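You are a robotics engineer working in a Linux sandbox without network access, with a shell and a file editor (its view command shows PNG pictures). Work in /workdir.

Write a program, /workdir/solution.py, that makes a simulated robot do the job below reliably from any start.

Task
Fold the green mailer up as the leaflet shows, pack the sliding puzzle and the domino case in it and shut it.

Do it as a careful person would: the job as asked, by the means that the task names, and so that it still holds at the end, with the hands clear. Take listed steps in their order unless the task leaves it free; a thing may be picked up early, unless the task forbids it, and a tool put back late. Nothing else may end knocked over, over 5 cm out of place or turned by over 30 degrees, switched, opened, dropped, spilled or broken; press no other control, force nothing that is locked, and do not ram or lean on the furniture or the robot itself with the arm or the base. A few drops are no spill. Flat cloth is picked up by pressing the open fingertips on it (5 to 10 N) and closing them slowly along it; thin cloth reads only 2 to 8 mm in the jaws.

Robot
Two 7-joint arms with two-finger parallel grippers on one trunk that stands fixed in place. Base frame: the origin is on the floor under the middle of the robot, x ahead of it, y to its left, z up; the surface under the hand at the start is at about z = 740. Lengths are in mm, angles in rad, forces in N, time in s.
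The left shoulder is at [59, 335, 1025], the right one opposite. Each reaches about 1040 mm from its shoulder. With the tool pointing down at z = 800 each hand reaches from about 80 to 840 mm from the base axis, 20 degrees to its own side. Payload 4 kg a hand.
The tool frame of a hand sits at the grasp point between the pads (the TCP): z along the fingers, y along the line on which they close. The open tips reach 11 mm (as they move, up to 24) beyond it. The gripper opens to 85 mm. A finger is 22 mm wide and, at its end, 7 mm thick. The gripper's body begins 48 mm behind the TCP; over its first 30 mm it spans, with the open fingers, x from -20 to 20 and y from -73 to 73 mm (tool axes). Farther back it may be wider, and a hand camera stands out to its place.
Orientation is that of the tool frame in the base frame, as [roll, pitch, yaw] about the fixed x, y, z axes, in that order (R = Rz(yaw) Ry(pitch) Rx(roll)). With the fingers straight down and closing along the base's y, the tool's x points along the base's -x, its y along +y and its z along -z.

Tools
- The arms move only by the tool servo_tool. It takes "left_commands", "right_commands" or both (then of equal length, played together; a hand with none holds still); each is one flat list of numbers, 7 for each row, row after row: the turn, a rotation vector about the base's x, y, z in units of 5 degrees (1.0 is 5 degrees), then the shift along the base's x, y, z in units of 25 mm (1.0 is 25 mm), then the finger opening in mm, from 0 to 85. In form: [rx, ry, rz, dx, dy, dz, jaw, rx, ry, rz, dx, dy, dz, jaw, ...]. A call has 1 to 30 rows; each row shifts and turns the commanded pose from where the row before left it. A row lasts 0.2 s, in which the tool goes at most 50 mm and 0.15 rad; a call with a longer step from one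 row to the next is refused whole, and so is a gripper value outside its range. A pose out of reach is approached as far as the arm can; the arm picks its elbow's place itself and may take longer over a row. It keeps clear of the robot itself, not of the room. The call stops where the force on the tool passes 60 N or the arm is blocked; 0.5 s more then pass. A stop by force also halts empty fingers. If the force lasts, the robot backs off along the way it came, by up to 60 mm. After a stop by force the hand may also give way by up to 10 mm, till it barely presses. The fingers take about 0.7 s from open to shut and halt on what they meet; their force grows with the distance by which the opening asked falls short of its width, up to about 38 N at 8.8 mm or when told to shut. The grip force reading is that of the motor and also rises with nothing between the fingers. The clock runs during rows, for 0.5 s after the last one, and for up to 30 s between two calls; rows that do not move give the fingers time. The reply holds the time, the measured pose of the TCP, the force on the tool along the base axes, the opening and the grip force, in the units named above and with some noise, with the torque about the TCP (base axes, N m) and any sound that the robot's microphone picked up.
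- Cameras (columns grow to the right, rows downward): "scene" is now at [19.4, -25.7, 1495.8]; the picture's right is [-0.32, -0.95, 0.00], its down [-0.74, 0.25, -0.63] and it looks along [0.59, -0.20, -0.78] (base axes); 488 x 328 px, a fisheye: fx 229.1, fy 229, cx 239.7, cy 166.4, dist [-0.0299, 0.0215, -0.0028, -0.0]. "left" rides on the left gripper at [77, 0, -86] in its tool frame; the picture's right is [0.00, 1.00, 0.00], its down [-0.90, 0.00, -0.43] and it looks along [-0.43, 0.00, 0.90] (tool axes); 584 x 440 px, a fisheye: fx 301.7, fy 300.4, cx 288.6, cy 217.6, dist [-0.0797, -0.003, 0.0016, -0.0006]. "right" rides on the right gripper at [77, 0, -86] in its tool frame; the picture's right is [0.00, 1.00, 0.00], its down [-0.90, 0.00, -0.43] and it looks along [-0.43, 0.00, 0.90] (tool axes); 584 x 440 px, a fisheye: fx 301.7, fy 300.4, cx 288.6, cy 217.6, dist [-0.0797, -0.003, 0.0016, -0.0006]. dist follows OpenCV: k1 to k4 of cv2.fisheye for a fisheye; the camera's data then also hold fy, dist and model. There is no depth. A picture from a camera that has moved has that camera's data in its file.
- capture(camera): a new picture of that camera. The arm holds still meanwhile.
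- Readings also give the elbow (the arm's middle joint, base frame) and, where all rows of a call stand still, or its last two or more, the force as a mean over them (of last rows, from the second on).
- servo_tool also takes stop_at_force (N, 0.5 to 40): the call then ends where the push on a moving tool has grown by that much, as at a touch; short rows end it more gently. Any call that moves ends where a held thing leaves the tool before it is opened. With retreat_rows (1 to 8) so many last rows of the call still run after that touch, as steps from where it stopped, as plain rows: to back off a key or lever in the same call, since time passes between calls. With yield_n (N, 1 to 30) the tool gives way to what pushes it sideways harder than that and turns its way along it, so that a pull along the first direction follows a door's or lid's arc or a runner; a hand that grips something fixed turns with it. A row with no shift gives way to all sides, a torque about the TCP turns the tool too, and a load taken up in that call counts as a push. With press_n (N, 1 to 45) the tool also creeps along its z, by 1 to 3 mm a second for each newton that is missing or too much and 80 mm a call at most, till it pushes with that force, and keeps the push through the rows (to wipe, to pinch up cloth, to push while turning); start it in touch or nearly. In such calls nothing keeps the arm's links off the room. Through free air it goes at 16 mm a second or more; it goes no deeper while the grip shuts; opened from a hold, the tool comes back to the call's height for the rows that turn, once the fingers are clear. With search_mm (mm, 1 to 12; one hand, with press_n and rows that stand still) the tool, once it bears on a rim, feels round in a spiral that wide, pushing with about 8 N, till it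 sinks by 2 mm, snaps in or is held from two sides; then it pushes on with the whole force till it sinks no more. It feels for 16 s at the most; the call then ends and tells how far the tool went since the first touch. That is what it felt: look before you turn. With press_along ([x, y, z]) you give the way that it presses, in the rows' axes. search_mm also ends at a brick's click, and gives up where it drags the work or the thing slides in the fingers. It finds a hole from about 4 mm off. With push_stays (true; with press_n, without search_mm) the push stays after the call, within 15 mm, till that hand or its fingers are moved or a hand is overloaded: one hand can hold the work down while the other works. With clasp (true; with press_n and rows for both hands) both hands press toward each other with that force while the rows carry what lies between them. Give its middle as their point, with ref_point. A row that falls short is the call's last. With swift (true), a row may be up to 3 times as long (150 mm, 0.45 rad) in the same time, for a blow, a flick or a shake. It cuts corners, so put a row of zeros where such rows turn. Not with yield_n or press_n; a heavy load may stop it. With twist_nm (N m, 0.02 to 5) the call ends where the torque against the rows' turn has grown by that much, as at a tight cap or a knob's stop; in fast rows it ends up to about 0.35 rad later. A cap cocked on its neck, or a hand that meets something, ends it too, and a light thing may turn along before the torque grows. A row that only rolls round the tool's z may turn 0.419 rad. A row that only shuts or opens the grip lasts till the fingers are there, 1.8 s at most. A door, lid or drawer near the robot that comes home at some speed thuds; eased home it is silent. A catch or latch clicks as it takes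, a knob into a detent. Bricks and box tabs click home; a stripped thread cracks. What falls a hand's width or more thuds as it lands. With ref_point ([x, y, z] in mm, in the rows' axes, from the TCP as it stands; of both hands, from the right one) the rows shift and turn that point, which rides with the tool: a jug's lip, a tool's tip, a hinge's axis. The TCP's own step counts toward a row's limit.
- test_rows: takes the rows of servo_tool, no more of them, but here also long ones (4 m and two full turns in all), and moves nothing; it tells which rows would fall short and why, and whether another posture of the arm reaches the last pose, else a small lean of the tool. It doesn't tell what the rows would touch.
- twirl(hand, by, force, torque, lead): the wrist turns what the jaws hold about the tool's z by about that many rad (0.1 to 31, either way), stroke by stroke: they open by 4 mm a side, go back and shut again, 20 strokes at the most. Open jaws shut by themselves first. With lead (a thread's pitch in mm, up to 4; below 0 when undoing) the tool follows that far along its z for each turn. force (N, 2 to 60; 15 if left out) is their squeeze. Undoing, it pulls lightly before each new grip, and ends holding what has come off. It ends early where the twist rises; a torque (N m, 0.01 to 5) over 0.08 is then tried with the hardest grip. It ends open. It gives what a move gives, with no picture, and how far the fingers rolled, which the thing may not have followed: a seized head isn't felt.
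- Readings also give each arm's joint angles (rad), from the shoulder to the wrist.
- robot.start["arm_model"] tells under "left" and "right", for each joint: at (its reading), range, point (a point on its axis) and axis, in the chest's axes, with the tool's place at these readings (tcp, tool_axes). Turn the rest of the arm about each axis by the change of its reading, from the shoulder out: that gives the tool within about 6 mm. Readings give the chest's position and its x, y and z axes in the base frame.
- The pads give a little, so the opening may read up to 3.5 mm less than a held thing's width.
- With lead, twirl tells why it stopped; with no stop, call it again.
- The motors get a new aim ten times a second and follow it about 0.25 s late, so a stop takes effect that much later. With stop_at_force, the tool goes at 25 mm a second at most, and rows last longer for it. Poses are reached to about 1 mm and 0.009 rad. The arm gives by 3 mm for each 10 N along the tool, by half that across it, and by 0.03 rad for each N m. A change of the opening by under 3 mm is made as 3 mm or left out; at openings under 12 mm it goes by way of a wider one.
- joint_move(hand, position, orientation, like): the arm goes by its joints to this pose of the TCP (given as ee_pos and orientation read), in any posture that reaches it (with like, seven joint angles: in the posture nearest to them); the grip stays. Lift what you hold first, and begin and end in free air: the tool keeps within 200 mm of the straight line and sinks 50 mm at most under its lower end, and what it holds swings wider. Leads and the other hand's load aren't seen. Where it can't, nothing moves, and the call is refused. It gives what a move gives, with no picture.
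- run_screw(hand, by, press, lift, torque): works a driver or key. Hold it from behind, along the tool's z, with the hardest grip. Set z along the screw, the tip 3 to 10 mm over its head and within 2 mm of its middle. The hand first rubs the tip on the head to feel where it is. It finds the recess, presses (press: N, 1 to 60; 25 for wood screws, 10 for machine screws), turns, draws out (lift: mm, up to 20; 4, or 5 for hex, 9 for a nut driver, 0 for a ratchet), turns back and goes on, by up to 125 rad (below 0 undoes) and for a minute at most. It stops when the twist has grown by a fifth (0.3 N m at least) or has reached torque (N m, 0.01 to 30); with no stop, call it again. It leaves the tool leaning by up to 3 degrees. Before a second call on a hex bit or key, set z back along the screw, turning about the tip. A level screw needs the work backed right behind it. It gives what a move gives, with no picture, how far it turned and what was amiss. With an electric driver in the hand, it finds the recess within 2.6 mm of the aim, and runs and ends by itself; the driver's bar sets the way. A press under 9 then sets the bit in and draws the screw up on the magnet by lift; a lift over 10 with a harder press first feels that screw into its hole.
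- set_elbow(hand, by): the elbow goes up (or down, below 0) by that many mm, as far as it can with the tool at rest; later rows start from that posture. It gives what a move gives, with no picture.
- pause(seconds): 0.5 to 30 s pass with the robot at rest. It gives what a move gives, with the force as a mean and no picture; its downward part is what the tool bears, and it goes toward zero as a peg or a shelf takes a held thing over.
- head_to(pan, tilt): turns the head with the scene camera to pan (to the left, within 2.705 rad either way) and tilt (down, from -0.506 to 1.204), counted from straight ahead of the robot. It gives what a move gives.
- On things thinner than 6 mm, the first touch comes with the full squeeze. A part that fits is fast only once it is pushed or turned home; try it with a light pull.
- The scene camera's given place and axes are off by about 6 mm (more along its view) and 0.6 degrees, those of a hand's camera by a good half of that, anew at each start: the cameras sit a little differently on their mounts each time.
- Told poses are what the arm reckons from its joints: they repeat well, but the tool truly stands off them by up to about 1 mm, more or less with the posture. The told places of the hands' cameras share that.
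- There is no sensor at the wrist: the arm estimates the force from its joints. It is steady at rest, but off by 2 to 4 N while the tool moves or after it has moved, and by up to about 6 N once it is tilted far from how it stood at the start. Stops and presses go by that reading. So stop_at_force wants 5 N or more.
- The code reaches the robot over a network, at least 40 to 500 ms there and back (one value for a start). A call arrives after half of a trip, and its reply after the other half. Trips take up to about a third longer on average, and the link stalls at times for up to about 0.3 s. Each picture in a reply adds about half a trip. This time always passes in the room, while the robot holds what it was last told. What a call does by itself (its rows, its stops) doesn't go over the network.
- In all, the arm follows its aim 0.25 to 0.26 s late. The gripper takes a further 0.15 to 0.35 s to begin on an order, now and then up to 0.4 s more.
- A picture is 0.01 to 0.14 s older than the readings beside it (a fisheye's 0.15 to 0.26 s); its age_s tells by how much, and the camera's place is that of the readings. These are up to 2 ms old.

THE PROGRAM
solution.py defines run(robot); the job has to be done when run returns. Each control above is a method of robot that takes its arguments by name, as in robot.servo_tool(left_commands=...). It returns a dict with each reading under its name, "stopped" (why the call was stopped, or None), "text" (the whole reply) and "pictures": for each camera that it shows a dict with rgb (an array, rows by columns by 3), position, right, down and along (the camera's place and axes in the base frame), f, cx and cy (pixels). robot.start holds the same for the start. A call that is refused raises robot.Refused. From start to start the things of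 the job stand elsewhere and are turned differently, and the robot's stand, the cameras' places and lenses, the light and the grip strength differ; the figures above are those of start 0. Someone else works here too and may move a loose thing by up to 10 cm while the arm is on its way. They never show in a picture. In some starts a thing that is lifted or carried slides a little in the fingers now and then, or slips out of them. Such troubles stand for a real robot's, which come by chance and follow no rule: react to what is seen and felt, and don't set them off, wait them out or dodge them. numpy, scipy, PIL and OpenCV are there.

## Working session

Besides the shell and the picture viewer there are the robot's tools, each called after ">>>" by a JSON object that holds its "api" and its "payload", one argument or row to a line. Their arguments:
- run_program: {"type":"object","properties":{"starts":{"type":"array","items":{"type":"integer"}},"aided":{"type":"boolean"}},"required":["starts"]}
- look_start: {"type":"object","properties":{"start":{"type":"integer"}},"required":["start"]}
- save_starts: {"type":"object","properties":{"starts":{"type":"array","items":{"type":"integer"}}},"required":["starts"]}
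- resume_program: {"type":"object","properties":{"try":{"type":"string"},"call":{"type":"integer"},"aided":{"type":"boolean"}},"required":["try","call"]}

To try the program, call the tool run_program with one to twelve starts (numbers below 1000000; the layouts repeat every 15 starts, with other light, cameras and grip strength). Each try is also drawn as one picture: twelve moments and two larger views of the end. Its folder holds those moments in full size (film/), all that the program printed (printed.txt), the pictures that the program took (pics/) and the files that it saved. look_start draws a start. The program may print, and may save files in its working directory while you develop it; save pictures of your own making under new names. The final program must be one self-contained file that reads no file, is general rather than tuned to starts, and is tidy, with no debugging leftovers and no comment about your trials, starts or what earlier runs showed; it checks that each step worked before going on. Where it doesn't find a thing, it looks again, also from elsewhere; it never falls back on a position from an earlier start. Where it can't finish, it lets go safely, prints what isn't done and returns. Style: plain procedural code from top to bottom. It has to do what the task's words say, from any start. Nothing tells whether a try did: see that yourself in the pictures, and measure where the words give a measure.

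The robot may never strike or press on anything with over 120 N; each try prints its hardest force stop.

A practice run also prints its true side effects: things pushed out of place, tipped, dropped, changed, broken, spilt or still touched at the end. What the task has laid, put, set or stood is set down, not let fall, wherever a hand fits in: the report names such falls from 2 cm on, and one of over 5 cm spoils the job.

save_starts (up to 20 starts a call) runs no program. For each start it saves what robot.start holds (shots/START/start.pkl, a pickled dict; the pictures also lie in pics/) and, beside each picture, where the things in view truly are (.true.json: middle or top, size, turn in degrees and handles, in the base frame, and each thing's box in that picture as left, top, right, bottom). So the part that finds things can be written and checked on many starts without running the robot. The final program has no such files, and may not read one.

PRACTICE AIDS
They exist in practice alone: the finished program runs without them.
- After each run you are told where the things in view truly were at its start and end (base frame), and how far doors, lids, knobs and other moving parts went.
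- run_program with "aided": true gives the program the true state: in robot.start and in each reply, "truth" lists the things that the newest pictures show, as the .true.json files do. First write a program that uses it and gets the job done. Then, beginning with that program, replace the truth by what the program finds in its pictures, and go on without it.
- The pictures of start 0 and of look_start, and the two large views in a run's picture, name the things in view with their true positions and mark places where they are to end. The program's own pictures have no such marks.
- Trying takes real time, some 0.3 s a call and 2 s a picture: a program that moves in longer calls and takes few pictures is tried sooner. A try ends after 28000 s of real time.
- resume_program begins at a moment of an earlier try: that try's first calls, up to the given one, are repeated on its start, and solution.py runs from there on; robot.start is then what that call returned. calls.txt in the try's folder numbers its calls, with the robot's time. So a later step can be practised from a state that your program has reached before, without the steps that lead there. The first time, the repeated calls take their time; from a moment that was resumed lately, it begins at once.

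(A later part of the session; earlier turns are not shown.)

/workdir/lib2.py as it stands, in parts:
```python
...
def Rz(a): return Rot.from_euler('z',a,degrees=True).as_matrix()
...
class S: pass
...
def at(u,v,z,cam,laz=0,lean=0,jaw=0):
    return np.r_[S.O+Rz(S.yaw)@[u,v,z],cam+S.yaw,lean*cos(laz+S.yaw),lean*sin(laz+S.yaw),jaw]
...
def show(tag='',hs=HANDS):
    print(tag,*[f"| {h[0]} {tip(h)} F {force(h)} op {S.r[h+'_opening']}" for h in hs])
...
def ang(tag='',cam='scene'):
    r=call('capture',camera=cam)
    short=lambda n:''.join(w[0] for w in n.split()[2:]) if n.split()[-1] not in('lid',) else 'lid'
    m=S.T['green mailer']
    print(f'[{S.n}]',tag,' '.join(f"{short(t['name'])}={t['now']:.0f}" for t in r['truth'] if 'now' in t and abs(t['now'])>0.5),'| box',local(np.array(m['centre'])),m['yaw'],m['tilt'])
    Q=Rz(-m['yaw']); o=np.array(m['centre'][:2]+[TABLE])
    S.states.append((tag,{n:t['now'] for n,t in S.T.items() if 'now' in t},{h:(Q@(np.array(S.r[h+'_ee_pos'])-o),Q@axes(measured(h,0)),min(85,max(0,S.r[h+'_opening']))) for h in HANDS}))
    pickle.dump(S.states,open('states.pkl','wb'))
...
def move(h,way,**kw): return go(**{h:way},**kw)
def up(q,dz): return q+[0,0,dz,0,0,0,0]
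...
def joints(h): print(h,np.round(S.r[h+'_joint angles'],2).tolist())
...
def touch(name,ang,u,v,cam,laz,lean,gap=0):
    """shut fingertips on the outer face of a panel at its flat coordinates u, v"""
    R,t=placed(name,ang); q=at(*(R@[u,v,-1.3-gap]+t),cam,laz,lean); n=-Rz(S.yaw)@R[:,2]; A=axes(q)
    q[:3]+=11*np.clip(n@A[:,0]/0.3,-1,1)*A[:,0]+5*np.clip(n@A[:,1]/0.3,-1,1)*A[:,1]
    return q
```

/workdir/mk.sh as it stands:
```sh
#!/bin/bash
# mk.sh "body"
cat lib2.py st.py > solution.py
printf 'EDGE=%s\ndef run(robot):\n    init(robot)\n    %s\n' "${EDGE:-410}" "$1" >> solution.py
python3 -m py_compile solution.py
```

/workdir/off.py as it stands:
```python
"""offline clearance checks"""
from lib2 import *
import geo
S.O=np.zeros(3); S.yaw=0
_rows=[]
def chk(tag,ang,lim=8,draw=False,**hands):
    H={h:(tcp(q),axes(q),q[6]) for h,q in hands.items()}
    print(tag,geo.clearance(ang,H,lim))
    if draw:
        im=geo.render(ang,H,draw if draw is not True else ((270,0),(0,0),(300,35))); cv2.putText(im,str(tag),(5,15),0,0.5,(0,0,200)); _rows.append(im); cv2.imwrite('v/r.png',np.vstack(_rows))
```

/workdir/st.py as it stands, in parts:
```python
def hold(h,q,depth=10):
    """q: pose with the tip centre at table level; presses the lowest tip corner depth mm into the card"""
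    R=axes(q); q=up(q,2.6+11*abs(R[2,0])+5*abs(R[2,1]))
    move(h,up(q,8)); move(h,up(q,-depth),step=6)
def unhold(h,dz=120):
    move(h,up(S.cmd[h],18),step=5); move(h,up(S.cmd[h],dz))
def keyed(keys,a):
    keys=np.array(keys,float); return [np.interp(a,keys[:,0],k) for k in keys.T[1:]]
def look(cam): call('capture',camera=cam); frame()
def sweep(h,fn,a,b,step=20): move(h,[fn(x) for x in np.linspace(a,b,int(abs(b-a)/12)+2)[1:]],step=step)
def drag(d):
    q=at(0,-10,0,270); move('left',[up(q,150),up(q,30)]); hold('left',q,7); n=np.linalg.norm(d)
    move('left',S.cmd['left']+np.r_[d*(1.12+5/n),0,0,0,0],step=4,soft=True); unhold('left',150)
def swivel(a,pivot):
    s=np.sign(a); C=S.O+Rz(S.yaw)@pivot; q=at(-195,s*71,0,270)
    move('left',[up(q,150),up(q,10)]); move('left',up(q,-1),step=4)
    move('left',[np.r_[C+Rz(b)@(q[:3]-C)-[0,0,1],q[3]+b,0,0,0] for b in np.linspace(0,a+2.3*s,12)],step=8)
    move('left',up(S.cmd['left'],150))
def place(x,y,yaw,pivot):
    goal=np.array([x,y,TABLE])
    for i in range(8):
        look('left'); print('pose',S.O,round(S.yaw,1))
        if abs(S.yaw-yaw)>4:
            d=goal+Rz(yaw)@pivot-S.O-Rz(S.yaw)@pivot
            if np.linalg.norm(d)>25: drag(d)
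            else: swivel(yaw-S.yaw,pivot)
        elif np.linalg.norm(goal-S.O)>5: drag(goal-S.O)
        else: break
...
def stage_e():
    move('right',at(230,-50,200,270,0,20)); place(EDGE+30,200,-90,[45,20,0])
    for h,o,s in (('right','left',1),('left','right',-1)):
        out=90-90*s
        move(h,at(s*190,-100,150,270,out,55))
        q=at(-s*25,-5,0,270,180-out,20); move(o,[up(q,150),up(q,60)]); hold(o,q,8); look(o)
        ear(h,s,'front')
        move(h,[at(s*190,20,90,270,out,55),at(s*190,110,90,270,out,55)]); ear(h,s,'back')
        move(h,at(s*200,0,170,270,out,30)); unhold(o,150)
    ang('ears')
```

>>> {"api": "resume_program", "payload": {
  "try": "025_start4",
  "call": 56,
  "aided": true
}}

```text
start 4: the program ran to its end; ended at 192 s after 25 calls; force stops 0; side effects: none; picture: runs/026_start4/film.png
truly, at the start (base frame, mm): green mailer middle [556.0, 120.0, 741.0], turned -83.0 degrees; sliding puzzle middle [480.0, -189.0, 754.0], turned -114.0 degrees; green mailer inside top [560.0, 120.0, 743.0], turned -83.0 degrees; domino case middle [573.0, -239.0, 754.0], turned -121.0 degrees; order board middle [529.0, -215.0, 742.0], turned -118.0 degrees; green mailer left outer wall middle [542.0, 239.0, 741.0], turned to -0.0 degrees (shut 90.0, open 0.0); green mailer left front ear middle [459.0, 218.0, 741.0], turned to -0.0 degrees (shut 90.0, open 0.0); green mailer front wall middle [471.0, 109.0, 741.0], turned to 0.0 degrees (shut 90.0, open 0.0); green mailer left wall top middle [537.0, 274.0, 741.0], turned to 0.0 degrees (shut 90.0, open 0.0); green mailer left back ear middle [627.0, 238.0, 741.0], turned to 0.0 degrees (shut 90.0, open 0.0); green mailer left inner wall middle [533.0, 308.0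, 741.0], turned to 0.0 degrees (shut 90.0, open 0.0); green mailer back wall middle [642.0, 131.0, 741.0], turned to -0.0 degrees (shut 90.0, open 0.0); green mailer right inner wall middle [580.0, -68.0, 741.0], turned to 0.0 degrees (shut 90.0, open 0.0); green mailer right wall top middle [575.0, -34.0, 741.0], turned to 0.0 degrees (shut 90.0, open 0.0); green mailer right front ear middle [486.0, 1.0, 741.0], turned to -0.0 degrees (shut 90.0, open 0.0); green mailer right outer wall middle [571.0, 1.0, 741.0], turned to -0.0 degrees (shut 90.0, open 0.0)
truly, at the end (base frame, mm): green mailer middle [420.0, 184.0, 742.0], turned -66.0 degrees; sliding puzzle middle [480.0, -189.0, 754.0], turned -114.0 degrees; green mailer inside top [424.0, 186.0, 743.0], turned -66.0 degrees; domino case middle [573.0, -239.0, 754.0], turned -121.0 degrees; green mailer left inner wall middle [344.0, 358.0, 742.0], turned to 0.0 degrees (shut 90.0, open 0.0); green mailer left front ear middle [320.0, 259.0, 771.0], turned to -13.1 degrees (shut 90.0, open 0.0); green mailer left wall top middle [358.0, 326.0, 742.0], turned to 0.0 degrees (shut 90.0, open 0.0); green mailer left outer wall middle [372.0, 294.0, 742.0], turned to 0.0 degrees (shut 90.0, open 0.0); green mailer left back ear middle [436.0, 310.0, 770.0], turned to -11.3 degrees (shut 90.0, open 0.0); green mailer left lid wing middle [449.0, 306.0, 856.0], turned to 1.3 degrees (shut 90.0, open 0.0); green mailer right lid wing middle [530.0, 123.0, 856.0], turned to 0.1 degrees (shut 90.0, open 0.0); green mailer front wall middle [368.0, 162.0, 773.0], turned to 86.8 degrees (shut 90.0, open 0.0); green mailer right inner wall middle [496.0, 11.0, 742.0], turned to 0.0 degrees (shut 90.0, open 0.0);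 green mailer back wall middle [475.0, 208.0, 773.0], turned to 79.3 degrees (shut 90.0, open 0.0); green mailer right wall top middle [482.0, 42.0, 741.0], turned to 0.0 degrees (shut 90.0, open 0.0); green mailer right back ear middle [523.0, 111.0, 770.0], turned to -13.3 degrees (shut 90.0, open 0.0)
truly, parts that move: green mailer left outer wall turns from 90 (shut) to 0 (open) degrees: -0 at the start, -0 to 0.3 on the way, 0 at the end; green mailer left front ear turns from 90 (shut) to 0 (open) degrees: -0 at the start, -27.7 to -0 on the way, -13.1 at the end; green mailer front wall turns from 90 (shut) to 0 (open) degrees: 0 at the start, 0 to 146.3 on the way, 86.8 at the end; green mailer left wall top turns from 90 (shut) to 0 (open) degrees: 0 at the start, 0 to 0 on the way, 0 at the end; green mailer left back ear turns from 90 (shut) to 0 (open) degrees: 0 at the start, -27.9 to 0.1 on the way, -11.3 at the end; green mailer left inner wall turns from 90 (shut) to 0 (open) degrees: 0 at the start, 0 to 0 on the way, 0 at the end; green mailer back wall turns from 90 (shut) to 0 (open) degrees: -0 at the start, -0 to 146.6 on the way, 79.3 at the end; green mailer right inner wall turns from 90 (shut) to 0 (open) degrees: 0 at the start, 0 to 0 on the way, 0 at the end
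hold | l [-27.9  15.5   3. ] F [-4.9 -1.5 27.7] op 85.7
under | r [ -32.8 -112.4  -27.1] F [ 6.  -3.5  0.8] op 0.0
right [1.04, 1.08, -0.33, 2.05, 2.41, 1.02, 0.05]
40 | l [-27.6  15.6   2.9] F [-4.4 -1.2 27.4] op 85.7 | r [ -28.1 -100.1   20.4] F [ 2.3 -7.3 -3.4] op 0.0
deep | l [-26.9  19.7   2.6] F [-2.5  5.5 23.6] op 86.0 | r [  8.5 -17.9  26.9] F [  4.6 -18.8   9.6] op 0.0
[10] deep fw=146 bw=84 rfe=-28 lfe=-28 lbe=-11 rbe=-13 llw=1 | box [1.3 8.1 1. ] -65.0 0
[12] free fw=87 bw=84 lbe=-11 lfe=-13 rfe=-13 llw=1 rbe=-13 | box [1.3 8.1 1. ] -65.0 0
pose [487. 202. 740.] -65.2
pose [420. 184. 740.] -66.5
   ! left hand out of reach, approached as far as the arm can: row 9 (row 9: joint 4 at its end (1 is at the shoulder); short by 24.0 mm and 0.0 rad)
left [-0.89, 1.04, -1.5, 2.53, 1.3, 1.11, 1.18]
```

```bash
cd /workdir && python3 - <<'E'
s=open('st.py').read()
s=s.replace("""            if np.linalg.norm(d)>25: drag(d)
""","""            if d[1]>30: drag(d*[0,1,0])
""")
s=s.replace("q=at(-195,s*71,0,270)","q=at(-195,s*71,0,270,180,10)").replace("[0,0,1],q[3]+b,0,0,0]","[0,0,1],q[3]+b,q[4:]]")
s=s.replace("    move('left',[up(q,150),up(q,10)]); move('left',up(q,-1),step=4)","    q=up(q,1); move('left',[up(q,150),up(q,10)]); move('left',up(q,-1),step=4)")
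s+='''def lift_side(h,s):
    name=h+' outer wall'
    def push(a):
        r,laz,lean=keyed([(-20,48,315,55),(10,48,315,55),(30,48,325,58),(50,46,340,58),(95,45,345,50)],a); laz=laz if s>0 else 540-laz
        return touch(name,{name:a},s*(88.2+r),-45,laz,laz,lean)
    q=push(-22); p=q+np.r_[Rz(S.yaw)@[0,-35,0],0,0,0,0]
    move(h,[up(p,140),p,q],step=30); show('under',[h]); joints(h)
    sweep(h,push,-22,30); show(30); ang(30,h); sweep(h,push,30,92); show(92); ang('92',h); sweep(h,push,92,35)
    move(h,S.cmd[h]+np.r_[Rz(S.yaw)@[0,-45,0],0,0,0,0]); move(h,up(S.cmd[h],150)); ang('free',h)
def stage_f():
    for h,o,s in (('left','right',-1),('right','left',1)):
        out=90-90*s
        q=at(-s*15,-5,0,270,180-out,15); move(o,[up(q,170),up(q,60)]); hold(o,q,8); look(o)
        lift_side(h,s); move(h,at(s*200,0,190,270,out,30)); unhold(o,170)
'''
s=s.replace("q=at(-s*25,-5,0,270,180-out,20)","q=at(-s*15,-5,0,270,180-out,15)")
open('st.py','w').write(s)
E
grep -n "" runs/026_start4/calls.txt | sed -n 68,75p | cut -c1-100; ./mk.sh "look('left'); stage_e(); stage_f()"
```

```text
68:68 164.6 s capture
69:69 166.9 s servo_tool
70:70 169.2 s servo_tool
71:71 170.8 s servo_tool
72:72 174.2 s servo_tool
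73:73 174.5 s capture
74:74 176.4 s servo_tool
75:75 177.4 s servo_tool
```

>>> {"api": "resume_program", "payload": {
  "try": "026_start4",
  "call": 72,
  "aided": true
}}

```text
start 4: the program ran to its end; ended at 302 s after 67 calls; force stops 0; side effects: order box is still touched; picture: runs/027_start4/film.png
truly, at the start (base frame, mm): green mailer middle [556.0, 120.0, 741.0], turned -83.0 degrees; sliding puzzle middle [480.0, -189.0, 754.0], turned -114.0 degrees; green mailer inside top [560.0, 120.0, 743.0], turned -83.0 degrees; domino case middle [573.0, -239.0, 754.0], turned -121.0 degrees; order board middle [529.0, -215.0, 742.0], turned -118.0 degrees; green mailer left outer wall middle [542.0, 239.0, 741.0], turned to -0.0 degrees (shut 90.0, open 0.0); green mailer left front ear middle [459.0, 218.0, 741.0], turned to -0.0 degrees (shut 90.0, open 0.0); green mailer front wall middle [471.0, 109.0, 741.0], turned to 0.0 degrees (shut 90.0, open 0.0); green mailer left wall top middle [537.0, 274.0, 741.0], turned to 0.0 degrees (shut 90.0, open 0.0); green mailer left back ear middle [627.0, 238.0, 741.0], turned to 0.0 degrees (shut 90.0, open 0.0); green mailer left inner wall middle [533.0, 308.0, 741.0], turned to 0.0 degrees (shut 90.0, open 0.0); green mailer back wall middle [642.0, 131.0, 741.0], turned to -0.0 degrees (shut 90.0, open 0.0); green mailer right inner wall middle [580.0, -68.0, 741.0], turned to 0.0 degrees (shut 90.0, open 0.0); green mailer right wall top middle [575.0, -34.0, 741.0], turned to 0.0 degrees (shut 90.0, open 0.0); green mailer right front ear middle [486.0, 1.0, 741.0], turned to -0.0 degrees (shut 90.0, open 0.0); green mailer right outer wall middle [571.0, 1.0, 741.0],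 turned to -0.0 degrees (shut 90.0, open 0.0)
truly, at the end (base frame, mm): green mailer middle [448.0, 184.0, 741.0], turned -86.0 degrees; sliding puzzle middle [480.0, -189.0, 754.0], turned -114.0 degrees; green mailer inside top [452.0, 184.0, 743.0], turned -86.0 degrees; domino case middle [573.0, -239.0, 754.0], turned -121.0 degrees; green mailer front wall middle [385.0, 179.0, 771.0], turned to 73.4 degrees (shut 90.0, open 0.0); green mailer back wall middle [505.0, 188.0, 773.0], turned to 86.3 degrees (shut 90.0, open 0.0); green mailer right front ear middle [415.0, 97.0, 777.0], turned to 92.2 degrees (shut 90.0, open 0.0); green mailer right back ear middle [487.0, 102.0, 773.0], turned to 91.8 degrees (shut 90.0, open 0.0); green mailer left front ear middle [401.0, 272.0, 777.0], turned to 73.8 degrees (shut 90.0, open 0.0); green mailer left back ear middle [475.0, 276.0, 773.0], turned to 76.4 degrees (shut 90.0, open 0.0); green mailer lid middle [510.0, 188.0, 857.0], turned to 0.2 degrees (shut 90.0, open 0.0); green mailer right outer wall middle [458.0, 64.0, 742.0], turned to 0.6 degrees (shut 90.0, open 0.0); green mailer left outer wall middle [439.0, 303.0, 742.0], turned to 0.1 degrees (shut 90.0, open 0.0); green mailer right lid wing middle [518.0, 88.0, 857.0], turned to 0.1 degrees (shut 90.0, open 0.0); green mailer right wall top middle [460.0, 29.0, 742.0], turned to 0.0 degrees (shut 90.0, open 0.0); green mailer left lid wing middle [503.0, 288.0, 857.0], turned to -0.4 degrees (shut 90.0, open 0.0)
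truly, parts that move: green mailer left outer wall turns from 90 (shut) to 0 (open) degrees: -0 at the start, -0 to 0.3 on the way, 0.1 at the end; green mailer left front ear turns from 90 (shut) to 0 (open) degrees: -0 at the start, -27.7 to 129.4 on the way, 73.8 at the end; green mailer front wall turns from 90 (shut) to 0 (open) degrees: 0 at the start, 0 to 146.3 on the way, 73.4 at the end; green mailer left wall top turns from 90 (shut) to 0 (open) degrees: 0 at the start, 0 to 0 on the way, -0 at the end; green mailer left back ear turns from 90 (shut) to 0 (open) degrees: 0 at the start, -11.3 to 135.6 on the way, 76.4 at the end; green mailer left inner wall turns from 90 (shut) to 0 (open) degrees: 0 at the start, 0 to 0 on the way, -0 at the end; green mailer back wall turns from 90 (shut) to 0 (open) degrees: -0 at the start, -0 to 89.3 on the way, 86.3 at the end; green mailer right inner wall turns from 90 (shut) to 0 (open) degrees: 0 at the start, 0 to 0 on the way, -0 at the end
pose [487. 202. 740.] -65.2
pose [512. 214. 740.] -87.7
pose [440. 198. 740.] -87.7
right front ear | l [-14.9  -5.2   2.7] F [-3.6 -2.1 21.1] op 0.0 | r [ 52.  -35.5  18.7] F [ 4.2 -0.2 -1. ] op 0.0
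[24] deep rfe=159 fw=76 bw=79 rbe=-13 lfe=-13 lbe=-11 | box [0. 0. 1.] -88.0 0
[27] free fw=76 bw=79 rfe=92 lfe=-13 lbe=-11 rbe=-13 | box [0. 0. 1.] -88.0 0
right back ear | l [-15.5  -5.2   2.8] F [-3.7 -1.6 20.5] op 0.0 | r [51.1 34.9 18.3] F [ 8.  -3.1  0.2] op 0.0
[32] deep rbe=159 fw=76 rfe=92 bw=73 lfe=-13 lbe=-11 | box [-1.  0.  1.] -88.0 0
[35] free fw=76 bw=73 rbe=92 lfe=-13 rfe=92 lbe=-11 | box [-1.  0.  1.] -88.0 0
left front ear | l [-51.5 -35.5  18.1] F [-1.9  3.   1.4] op 0.0 | r [17.7 -3.6  2.9] F [ 7.7 -2.   9.7] op 0.0
[47] deep lfe=129 fw=72 bw=74 rfe=92 rbe=92 lbe=-11 llw=1 | box [12.2  3.5  1. ] -78.0 0
[50] free fw=73 bw=74 rfe=92 rbe=92 lfe=74 lbe=-11 llw=1 | box [12.2  3.5  1. ] -78.0 0
left back ear | l [-53.7  34.8  17.1] F [-6.6 -0.9 -4. ] op 0.0 | r [18.7  1.4  4.7] F [ 9.   3.4 10.7] op 0.0
[55] deep lbe=136 fw=73 lfe=74 bw=89 rfe=92 rbe=92 llw=13 row=1 | box [17.5 11.3  3. ] -86.0 1
[58] free fw=73 bw=86 rfe=92 rbe=92 lfe=74 lbe=76 row=1 | box [16.4  9.4  1. ] -86.0 0
[62] ears fw=73 bw=86 rfe=92 rbe=92 lfe=74 lbe=76 | box [15.3  7.4  1. ] -86.0 0
   ! left hand out of reach, approached as far as the arm can: row 9 (row 9: joint 4 at its end (1 is at the shoulder); short by 6.0 mm and 0.052 rad)
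left [-1.7, 1.47, -1.78, 2.53, 1.37, 0.78, 2.84]
```

```bash
cd /workdir && python3 - <<'E'
from off import *
base={'back wall':80,'front wall':80,**{f'left {w} ear':90 for w in('front','back')}}
for w,sv in (('front',-1),('back',1)):
  for th,laz,lean,cam in ((0,0,55,270),(90,-10,55,270),(130,-25,50,270),(164,-38,45,270),(164,-38,45,250)):
    a={**base,f'right {w} ear':th}
    if w=='back': a['right front ear']=92
    q=touch(f'right {w} ear',a,121,sv*68,cam,laz*(1 if sv>0 else -0.4),lean)
    print(q[:3],end=''); chk((w,th),a,lim=14,right=q,left=at(-22,0,2.6,270,0,0,60))
E
```

```text
[122.4 -69.2  12.3]('front', 0) r.pad-rfe:-1 r.fol-rfe:-1 r.fol-row:12 r.fol-table:7 r.knu-rfe:14 r.cpl-riw:12 r.cpl-table:11 l.pad-b:0 l.fol-b:7 l.fol-table:10 l.knu-lfe:2 l.knu-lbe:2 l.cpl-lfe:-0 l.cpl-lbe:0
[ 89.2 -22.7  16.7]('front', 90) r.pad-rfe:0 r.pad-row:13 r.fol-rfe:2 r.fol-row:8 r.fol-table:10 r.cpl-riw:12 l.pad-b:0 l.fol-b:7 l.fol-table:10 l.knu-lfe:2 l.knu-lbe:2 l.cpl-lfe:-0 l.cpl-lbe:0
[ 65.5 -18.4  14.2]('front', 130) r.pad-b:7 r.pad-rfe:0 r.fol-b:6 r.fol-rfe:4 r.fol-row:13 r.fol-table:8 l.pad-b:0 l.fol-b:7 l.fol-table:10 l.knu-lfe:2 l.knu-lbe:2 l.cpl-lfe:-0 l.cpl-lbe:0
[ 50.1 -35.2  14.2]('front', 164) r.pad-b:7 r.pad-rfe:0 r.fol-b:7 r.fol-rfe:5 r.fol-table:9 l.pad-b:0 l.fol-b:7 l.fol-table:10 l.knu-lfe:2 l.knu-lbe:2 l.cpl-lfe:-0 l.cpl-lbe:0 hands:17
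[ 49.4 -34.2  14.7]('front', 164) r.pad-b:5 r.pad-rfe:0 r.fol-b:7 r.fol-rfe:3 r.fol-table:9 l.pad-b:0 l.fol-b:7 l.fol-table:10 l.knu-lfe:2 l.knu-lbe:2 l.cpl-lfe:-0 l.cpl-lbe:0 hands:15
[122.4  69.2  12.3]('back', 0) r.pad-rbe:-1 r.fol-rbe:-1 r.fol-row:12 r.fol-table:7 r.knu-rbe:14 r.cpl-riw:12 r.cpl-table:11 l.pad-b:0 l.fol-b:7 l.fol-table:10 l.knu-lfe:2 l.knu-lbe:2 l.cpl-lfe:-0 l.cpl-lbe:0
[89.4 24.5 17.1]('back', 90) r.pad-rbe:-0 r.pad-row:12 r.fol-rbe:1 r.fol-row:8 r.fol-table:10 r.cpl-riw:12 l.pad-b:0 l.fol-b:7 l.fol-table:10 l.knu-lfe:2 l.knu-lbe:2 l.cpl-lfe:-0 l.cpl-lbe:0
[64.9 19.3 12.4]('back', 130) r.pad-b:3 r.pad-rfe:7 r.pad-rbe:0 r.fol-b:3 r.fol-rfe:8 r.fol-rbe:4 r.fol-row:13 r.fol-table:6 r.knu-rfe:2 r.lnk-rfe:2 r.cpl-rfe:4 l.pad-b:0 l.fol-b:7 l.fol-table:10 l.knu-lfe:2 l.knu-lbe:2 l.cpl-lfe:-0 l.cpl-lbe:0
[49.2 36.1 11.7]('back', 164) r.pad-b:2 r.pad-rbe:0 r.fol-b:3 r.fol-rbe:6 r.fol-table:6 r.knu-rfe:12 r.lnk-rfe:4 r.palm-rfe:2 r.cam-fw:4 r.cam-rfe:4 l.pad-b:0 l.fol-b:7 l.fol-table:10 l.knu-lfe:2 l.knu-lbe:2 l.cpl-lfe:-0 l.cpl-lbe:0 hands:1
[49.2 35.5 11.3]('back', 164) r.pad-b:3 r.pad-rbe:0 r.fol-b:4 r.fol-rbe:4 r.fol-table:6 r.knu-rfe:8 r.lnk-rfe:3 r.cpl-rfe:8 r.palm-rfe:1 r.cam-fw:4 r.cam-rfe:4 l.pad-b:0 l.fol-b:7 l.fol-table:10 l.knu-lfe:2 l.knu-lbe:2 l.cpl-lfe:-0 l.cpl-lbe:0 hands:2
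```

```bash
cd /workdir && ls && cat lib2.py && cat st.py && cat mk.sh
```

```text
__pycache__
geo.py
kin.py
lib0.py
lib1.py
lib2.py
mk.sh
off.py
pics
rp.py
runs
shots
solution.py
st.py
start0
tr.py
v
vis.py
import numpy as np, cv2, pickle
from scipy.spatial.transform import Rotation as Rot
np.set_printoptions(precision=1, suppress=True, linewidth=200)
DOWN=np.diag([-1.0,1.0,-1.0]); HANDS=('left','right'); TABLE=740.0
def Rz(a): return Rot.from_euler('z',a,degrees=True).as_matrix()
def sin(a): return np.sin(np.radians(a))
def cos(a): return np.cos(np.radians(a))
class S: pass
class Stuck(Exception): pass
def ext(w): return np.sqrt(57.5**2-(37-(85.4-w)/2)**2)-33.2
def axes(q): return Rot.from_rotvec([-q[5],q[4],0],degrees=True).as_matrix()@Rz(q[3]-180)@DOWN
def tcp(q): return q[:3]-axes(q)[:,2]*ext(q[6])
def measured(h,spin):
    R=Rot.from_euler('xyz',S.r[h+'_orientation']).as_matrix(); w=float(np.clip(S.r[h+'_opening'],0,85))
    up=-R[:,2]; lean=up[:2]/max(np.hypot(*up[:2]),1e-9)*np.degrees(np.arccos(np.clip(up[2],-1,1)))
    x=Rot.from_rotvec([lean[1],-lean[0],0],degrees=True).apply(R[:,0]); s=np.degrees(np.arctan2(x[1],x[0]))
    return np.r_[np.array(S.r[h+'_ee_pos'])+R[:,2]*ext(w),spin+(s-spin+180)%360-180,lean,w]
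def init(robot):
    S.robot=robot; S.r=robot.start; S.log=open('log.txt','w'); S.T={}; S.states=[]; S.n=0
    S.cmd={'left':measured('left',300),'right':measured('right',130)}
    note(S.r)
def note(r):
    for t in r.get('truth',[]): S.T[t['name'].replace('green mailer ','')]=t
def frame():
    m=S.T['green mailer']; S.O=np.array(m['centre'][:2]+[TABLE]); S.yaw=m['yaw']
    ax=[np.arctan2(t['axis'][1],t['axis'][0]) for n,t in S.T.items() if n in('back wall','front wall','left outer wall','right outer wall') and t in S.last]
    if ax: S.yaw+=(np.degrees(ax[0])-S.yaw+45)%90-45
def at(u,v,z,cam,laz=0,lean=0,jaw=0):
    return np.r_[S.O+Rz(S.yaw)@[u,v,z],cam+S.yaw,lean*cos(laz+S.yaw),lean*sin(laz+S.yaw),jaw]
def local(p): return Rz(-S.yaw)@(p[:3]-S.O)
def tip(h): return local(measured(h,0))
def force(h): return Rz(-S.yaw)@np.array(S.r[h+'_ft_force'])
def show(tag='',hs=HANDS):
    print(tag,*[f"| {h[0]} {tip(h)} F {force(h)} op {S.r[h+'_opening']}" for h in hs])
def call(name,**kw):
    r=getattr(S.robot,name)(**kw); S.n+=1; S.log.write(f'== {S.n} {name} {str(kw)[:200]}\n{r["text"]}\n'); S.log.flush()
    if 'left_ee_pos' in r: S.r=r
    if name=='capture': note(r); S.last=r.get('truth',[])
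    for l in r['text'].split('\n'):
        if any(k in l for k in ('reach','sound','short','clear','blocked','heard','click')): print('   !',l[:200])
    return r
def ang(tag='',cam='scene'):
    r=call('capture',camera=cam)
    short=lambda n:''.join(w[0] for w in n.split()[2:]) if n.split()[-1] not in('lid',) else 'lid'
    m=S.T['green mailer']
    print(f'[{S.n}]',tag,' '.join(f"{short(t['name'])}={t['now']:.0f}" for t in r['truth'] if 'now' in t and abs(t['now'])>0.5),'| box',local(np.array(m['centre'])),m['yaw'],m['tilt'])
    Q=Rz(-m['yaw']); o=np.array(m['centre'][:2]+[TABLE])
    S.states.append((tag,{n:t['now'] for n,t in S.T.items() if 'now' in t},{h:(Q@(np.array(S.r[h+'_ee_pos'])-o),Q@axes(measured(h,0)),min(85,max(0,S.r[h+'_opening']))) for h in HANDS}))
    pickle.dump(S.states,open('states.pkl','wb'))
def go(left=None,right=None,step=45,soft=False,**kw):
    ways={h:np.atleast_2d(w) for h,w in (('left',left),('right',right)) if w is not None}
    path={h:[S.cmd[h]] for h in ways}
    for i in range(max(len(w) for w in ways.values())):
        ends={h:(path[h][-1],w[min(i,len(w)-1)]) for h,w in ways.items()}; n=1
        for a,b in ends.values():
            turn=np.radians(abs(b[3]-a[3])+np.linalg.norm(b[4:6]-a[4:6]))
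            n=max(n,int(np.ceil(max((np.linalg.norm(b[:3]-a[:3])+24*turn+abs(ext(a[6])-ext(b[6])))/step,turn/0.14))))
        for h,(a,b) in ends.items(): path[h]+=list(np.linspace(a,b,n+1)[1:])
    count=len(path[h])-1
    for i in range(0,count,30):
        rows={}
        for h,p in path.items():
            p=p[i:i+31]
            rows[h+'_commands']=[float(x) for a,b in zip(p,p[1:]) for x in (*Rot.from_matrix(axes(b)@axes(a).T).as_rotvec(degrees=True)/5,*(tcp(b)-tcp(a))/25,b[6])]
            S.cmd[h]=p[-1]
        r=call('servo_tool',**rows,**kw)
        if r['stopped'] or 'as far as the arm can' in r['text']:
            if r['stopped']: print('   !',r['stopped'][:120])
            for h in path: S.cmd[h]=np.r_[measured(h,S.cmd[h][3])[:6],S.cmd[h][6]]
            if soft or kw.get('stop_at_force'): return False
            if 'held thing left' in str(r['stopped']): return go(**{h:w[-1] for h,w in ways.items()},step=step,**kw)
            for h in path: joints(h)
            raise SystemExit
    return True
def move(h,way,**kw): return go(**{h:way},**kw)
def up(q,dz): return q+[0,0,dz,0,0,0,0]
def back(q,d): return q-np.r_[axes(q)[:,2]*d,0,0,0,0]
def joints(h): print(h,np.round(S.r[h+'_joint angles'],2).tolist())
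def _mirror(poly): return [(-u,v) for u,v in poly][::-1]
def _sym(half): return half+_mirror(half)
PANELS={'base':(None,(0,0),(1,0),_sym([(88.2,-54.6),(88.2,54.6)])),
 'front wall':('base',(0,-54.6),(-1,0),_sym([(0,-106),(7,-109),(10,-116.5),(85,-116.5),(85,-54.6)])),
 'back wall':('base',(0,54.6),(1,0),_sym([(85,54.6),(85,118.3)])),
 'lid':('back wall',(0,118.3),(1,0),_sym([(77,118.3),(77,223)])),
 'tuck flap':('lid',(0,223),(1,0),_sym([(71.5,223),(71.5,261),(66,274),(53,280)]))}
for side,s in (('right',1),('left',-1)):
    m=(lambda p:p) if s>0 else _mirror
    for name,parent,u,poly in (
      ('front ear','front wall',85,[(85,-114.5),(112,-113),(135,-99),(135,-60),(132,-57),(85,-57)]),
      ('back ear','back wall',85,[(85,57),(132,57),(135,60),(135,99),(112,113),(85,115)]),
      ('outer wall','base',88.2,[(88.2,-55.3),(151.4,-55.3),(151.4,55.3),(88.2,55.3)]),
      ('wall top',side+' outer wall',151.4,[(151.4,-52),(158,-52),(158,52),(151.4,52)]),
      ('inner wall',side+' wall top',158,[(158,-52),(220,-48),(220,48),(158,52)]),
      ('lid wing','lid',77,[(77,120),(92,123),(107,133),(120,148),(131,165),(131,198),(77,216)])):
        PANELS[side+' '+name]=(parent,(s*u,0),(0,-s),m(poly))
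def placed(name,ang):
    parent,o,ax,_=PANELS[name]
    if parent is None: return np.eye(3),np.array([0,0,1.3])
    R,t=placed(parent,ang); o=np.array([*o,0.]); Q=Rot.from_rotvec(np.radians(ang.get(name,0))*np.array([*ax,0.])).as_matrix()
    return R@Q, t+R@(o-Q@o)
def touch(name,ang,u,v,cam,laz,lean,gap=0):
    """shut fingertips on the outer face of a panel at its flat coordinates u, v"""
    R,t=placed(name,ang); q=at(*(R@[u,v,-1.3-gap]+t),cam,laz,lean); n=-Rz(S.yaw)@R[:,2]; A=axes(q)
    q[:3]+=11*np.clip(n@A[:,0]/0.3,-1,1)*A[:,0]+5*np.clip(n@A[:,1]/0.3,-1,1)*A[:,1]
    return q
def hold(h,q,depth=10):
    """q: pose with the tip centre at table level; presses the lowest tip corner depth mm into the card"""
    R=axes(q); q=up(q,2.6+11*abs(R[2,0])+5*abs(R[2,1]))
    move(h,up(q,8)); move(h,up(q,-depth),step=6)
def unhold(h,dz=120):
    move(h,up(S.cmd[h],18),step=5); move(h,up(S.cmd[h],dz))
def keyed(keys,a):
    keys=np.array(keys,float); return [np.interp(a,keys[:,0],k) for k in keys.T[1:]]
def look(cam): call('capture',camera=cam); frame()
def sweep(h,fn,a,b,step=20): move(h,[fn(x) for x in np.linspace(a,b,int(abs(b-a)/12)+2)[1:]],step=step)
def drag(d):
    q=at(0,-10,0,270); move('left',[up(q,150),up(q,30)]); hold('left',q,7); n=np.linalg.norm(d)
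    move('left',S.cmd['left']+np.r_[d*(1.12+5/n),0,0,0,0],step=4,soft=True); unhold('left',150)
def swivel(a,pivot):
    s=np.sign(a); C=S.O+Rz(S.yaw)@pivot; q=at(-195,s*71,0,270,180,10)
    q=up(q,1); move('left',[up(q,150),up(q,10)]); move('left',up(q,-1),step=4)
    move('left',[np.r_[C+Rz(b)@(q[:3]-C)-[0,0,1],q[3]+b,q[4:]] for b in np.linspace(0,a+2.3*s,12)],step=8)
    move('left',up(S.cmd['left'],150))
def place(x,y,yaw,pivot):
    goal=np.array([x,y,TABLE])
    for i in range(8):
        look('left'); print('pose',S.O,round(S.yaw,1))
        if abs(S.yaw-yaw)>4:
            d=goal+Rz(yaw)@pivot-S.O-Rz(S.yaw)@pivot
            if d[1]>30: drag(d*[0,1,0])
            else: swivel(yaw-S.yaw,pivot)
        elif np.linalg.norm(goal-S.O)>5: drag(goal-S.O)
        else: break
def stage_a(): place(EDGE+72,200,-65,[60,55,0])
def stage_b():
    q=at(0,90,0,450,90,17,85); move('left',[up(q,150),up(q,40)]); hold('left',q); look('left')
    R=dict(cam=270,laz=280,lean=50)
    move('right',[at(-35,-150,120,**R),at(-35,-145,-25,**R),at(-35,-110,-25,**R)]); joints('right')
    def arc(a):
        r=np.interp(a,[0,90],[160,145]); return at(np.interp(a,[0,60],[-35,-20]),54.6-r*cos(a)-8*sin(a),r*sin(a)-8*cos(a),**R)
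    move('right',[arc(a) for a in np.linspace(0,92,10)],step=20); show('top'); ang('top','left')
    move('right',[arc(a) for a in np.linspace(92,20,8)],step=25)
    move('right',[at(-35,-160,60,**R),at(-35,-160,200,**R)]); ang('free','left')
    unhold('left',150)
def stage_c():
    look('left')
    m=S.T['back wall']; S.O=np.r_[m['pivot'][:2],TABLE]-Rz(S.yaw)@[0,54.6,0]
    move('left',[at(0,0,150,450,jaw=85),at(0,0,70,450,jaw=85)]); move('left',at(0,0,2,450,jaw=85),step=8)
    move('left',at(0,0,150,450,jaw=85)); ang('flat','left'); frame()
    keys=[(35,120,325,165,78),(45,95,315,160,78),(55,88,305,158,78),(75,56,290,158,72),(90,52,280,158,65),(115,50,260,160,55),(150,50,245,165,45)]
    def push(a):
        r,cam,laz,lean=keyed(keys,a); return touch('back wall',{'back wall':a},-66,54.6+r,cam,laz,lean)
    move('left',[at(-150,60,170,320),at(-150,170,120,320,170,76),at(-150,170,44,320,170,76)]); joints('left')
    q=at(0,-40,0,270,270,54,85); move('right',up(q,100)); hold('right',q); show('hold'); joints('right'); look('left')
    move('left',at(-68,160,44,320,165,76),step=20); show('under'); ang('under','left')
    sweep('left',push,35,156); show('deep'); call('pause',seconds=15); ang('deep'); sweep('left',push,156,70)
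    move('left',back(S.cmd['left'],100)); unhold('right',0); move('right',up(back(S.cmd['right'],100),50)); ang('off')
    move('left',[up(S.cmd['left'],100),at(-160,0,170,270)]); move('right',at(230,-50,200,270))
def stage_d():
    look('left')
    q=at(-28,14,0,270,270,4,85); move('left',up(q,120)); hold('left',q,12); show('hold',['left']); look('left')
    keys=[(-20,-35,54,285,50),(20,-35,48,285,50),(60,-20,45,300,55),(100,12,45,320,55),(170,18,47,330,50)]
    def push(a):
        u,r,laz,lean=keyed(keys,a); return touch('front wall',{'front wall':a},u,-54.6-r,270,laz,lean)
    move('right',[at(60,-160,150,270,300,30),at(-35,-150,100,270,285,50),at(-35,-145,-25,270,285,50),push(-20)]); show('under',['right']); joints('right')
    sweep('right',push,-20,40); show(40); sweep('right',push,40,165); show('deep'); call('pause',seconds=15); ang('deep','right'); sweep('right',push,165,65); ang('free','right')
    move('right',up(back(S.cmd['right'],60),80)); unhold('left',100)
def ear(h,s,w):
    side='right' if s>0 else 'left'; sv=1 if w=='back' else -1; name=f'{side} {w} ear'
    def push(a):
        laz,lean=keyed([(0,0,55),(90,0,55),(170,-28*sv,40)],a)
        return touch(name,{'back wall':83,'front wall':83,name:a},s*121,sv*74,270,laz if s>0 else 180-laz,lean)
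    move(h,[back(push(-25),70),push(-25)]); sweep(h,push,-25,164); show(name); call('pause',seconds=3); ang('deep',h); sweep(h,push,164,65)
    move(h,back(S.cmd[h],70)); ang('free',h)
def stage_e():
    move('right',at(230,-50,200,270,0,20)); place(EDGE+30,200,-90,[45,20,0])
    for h,o,s in (('right','left',1),('left','right',-1)):
        out=90-90*s
        move(h,at(s*190,-100,150,270,out,55))
        q=at(-s*15,-5,0,270,180-out,15); move(o,[up(q,150),up(q,60)]); hold(o,q,8); look(o)
        ear(h,s,'front')
        move(h,[at(s*190,20,90,270,out,55),at(s*190,110,90,270,out,55)]); ear(h,s,'back')
        move(h,at(s*200,0,170,270,out,30)); unhold(o,150)
    ang('ears')
def lift_side(h,s):
    name=h+' outer wall'
    def push(a):
        r,laz,lean=keyed([(-20,48,315,55),(10,48,315,55),(30,48,325,58),(50,46,340,58),(95,45,345,50)],a); laz=laz if s>0 else 540-laz
        return touch(name,{name:a},s*(88.2+r),-45,laz,laz,lean)
    q=push(-22); p=q+np.r_[Rz(S.yaw)@[0,-35,0],0,0,0,0]
    move(h,[up(p,140),p,q],step=30); show('under',[h]); joints(h)
    sweep(h,push,-22,30); show(30); ang(30,h); sweep(h,push,30,92); show(92); ang('92',h); sweep(h,push,92,35)
    move(h,S.cmd[h]+np.r_[Rz(S.yaw)@[0,-45,0],0,0,0,0]); move(h,up(S.cmd[h],150)); ang('free',h)
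def stage_f():
    for h,o,s in (('left','right',-1),('right','left',1)):
        out=90-90*s
        q=at(-s*15,-5,0,270,180-out,15); move(o,[up(q,170),up(q,60)]); hold(o,q,8); look(o)
        lift_side(h,s); move(h,at(s*200,0,190,270,out,30)); unhold(o,170)
#!/bin/bash
# mk.sh "body"
cat lib2.py st.py > solution.py
printf 'EDGE=%s\ndef run(robot):\n    init(robot)\n    %s\n' "${EDGE:-410}" "$1" >> solution.py
python3 -m py_compile solution.py
```

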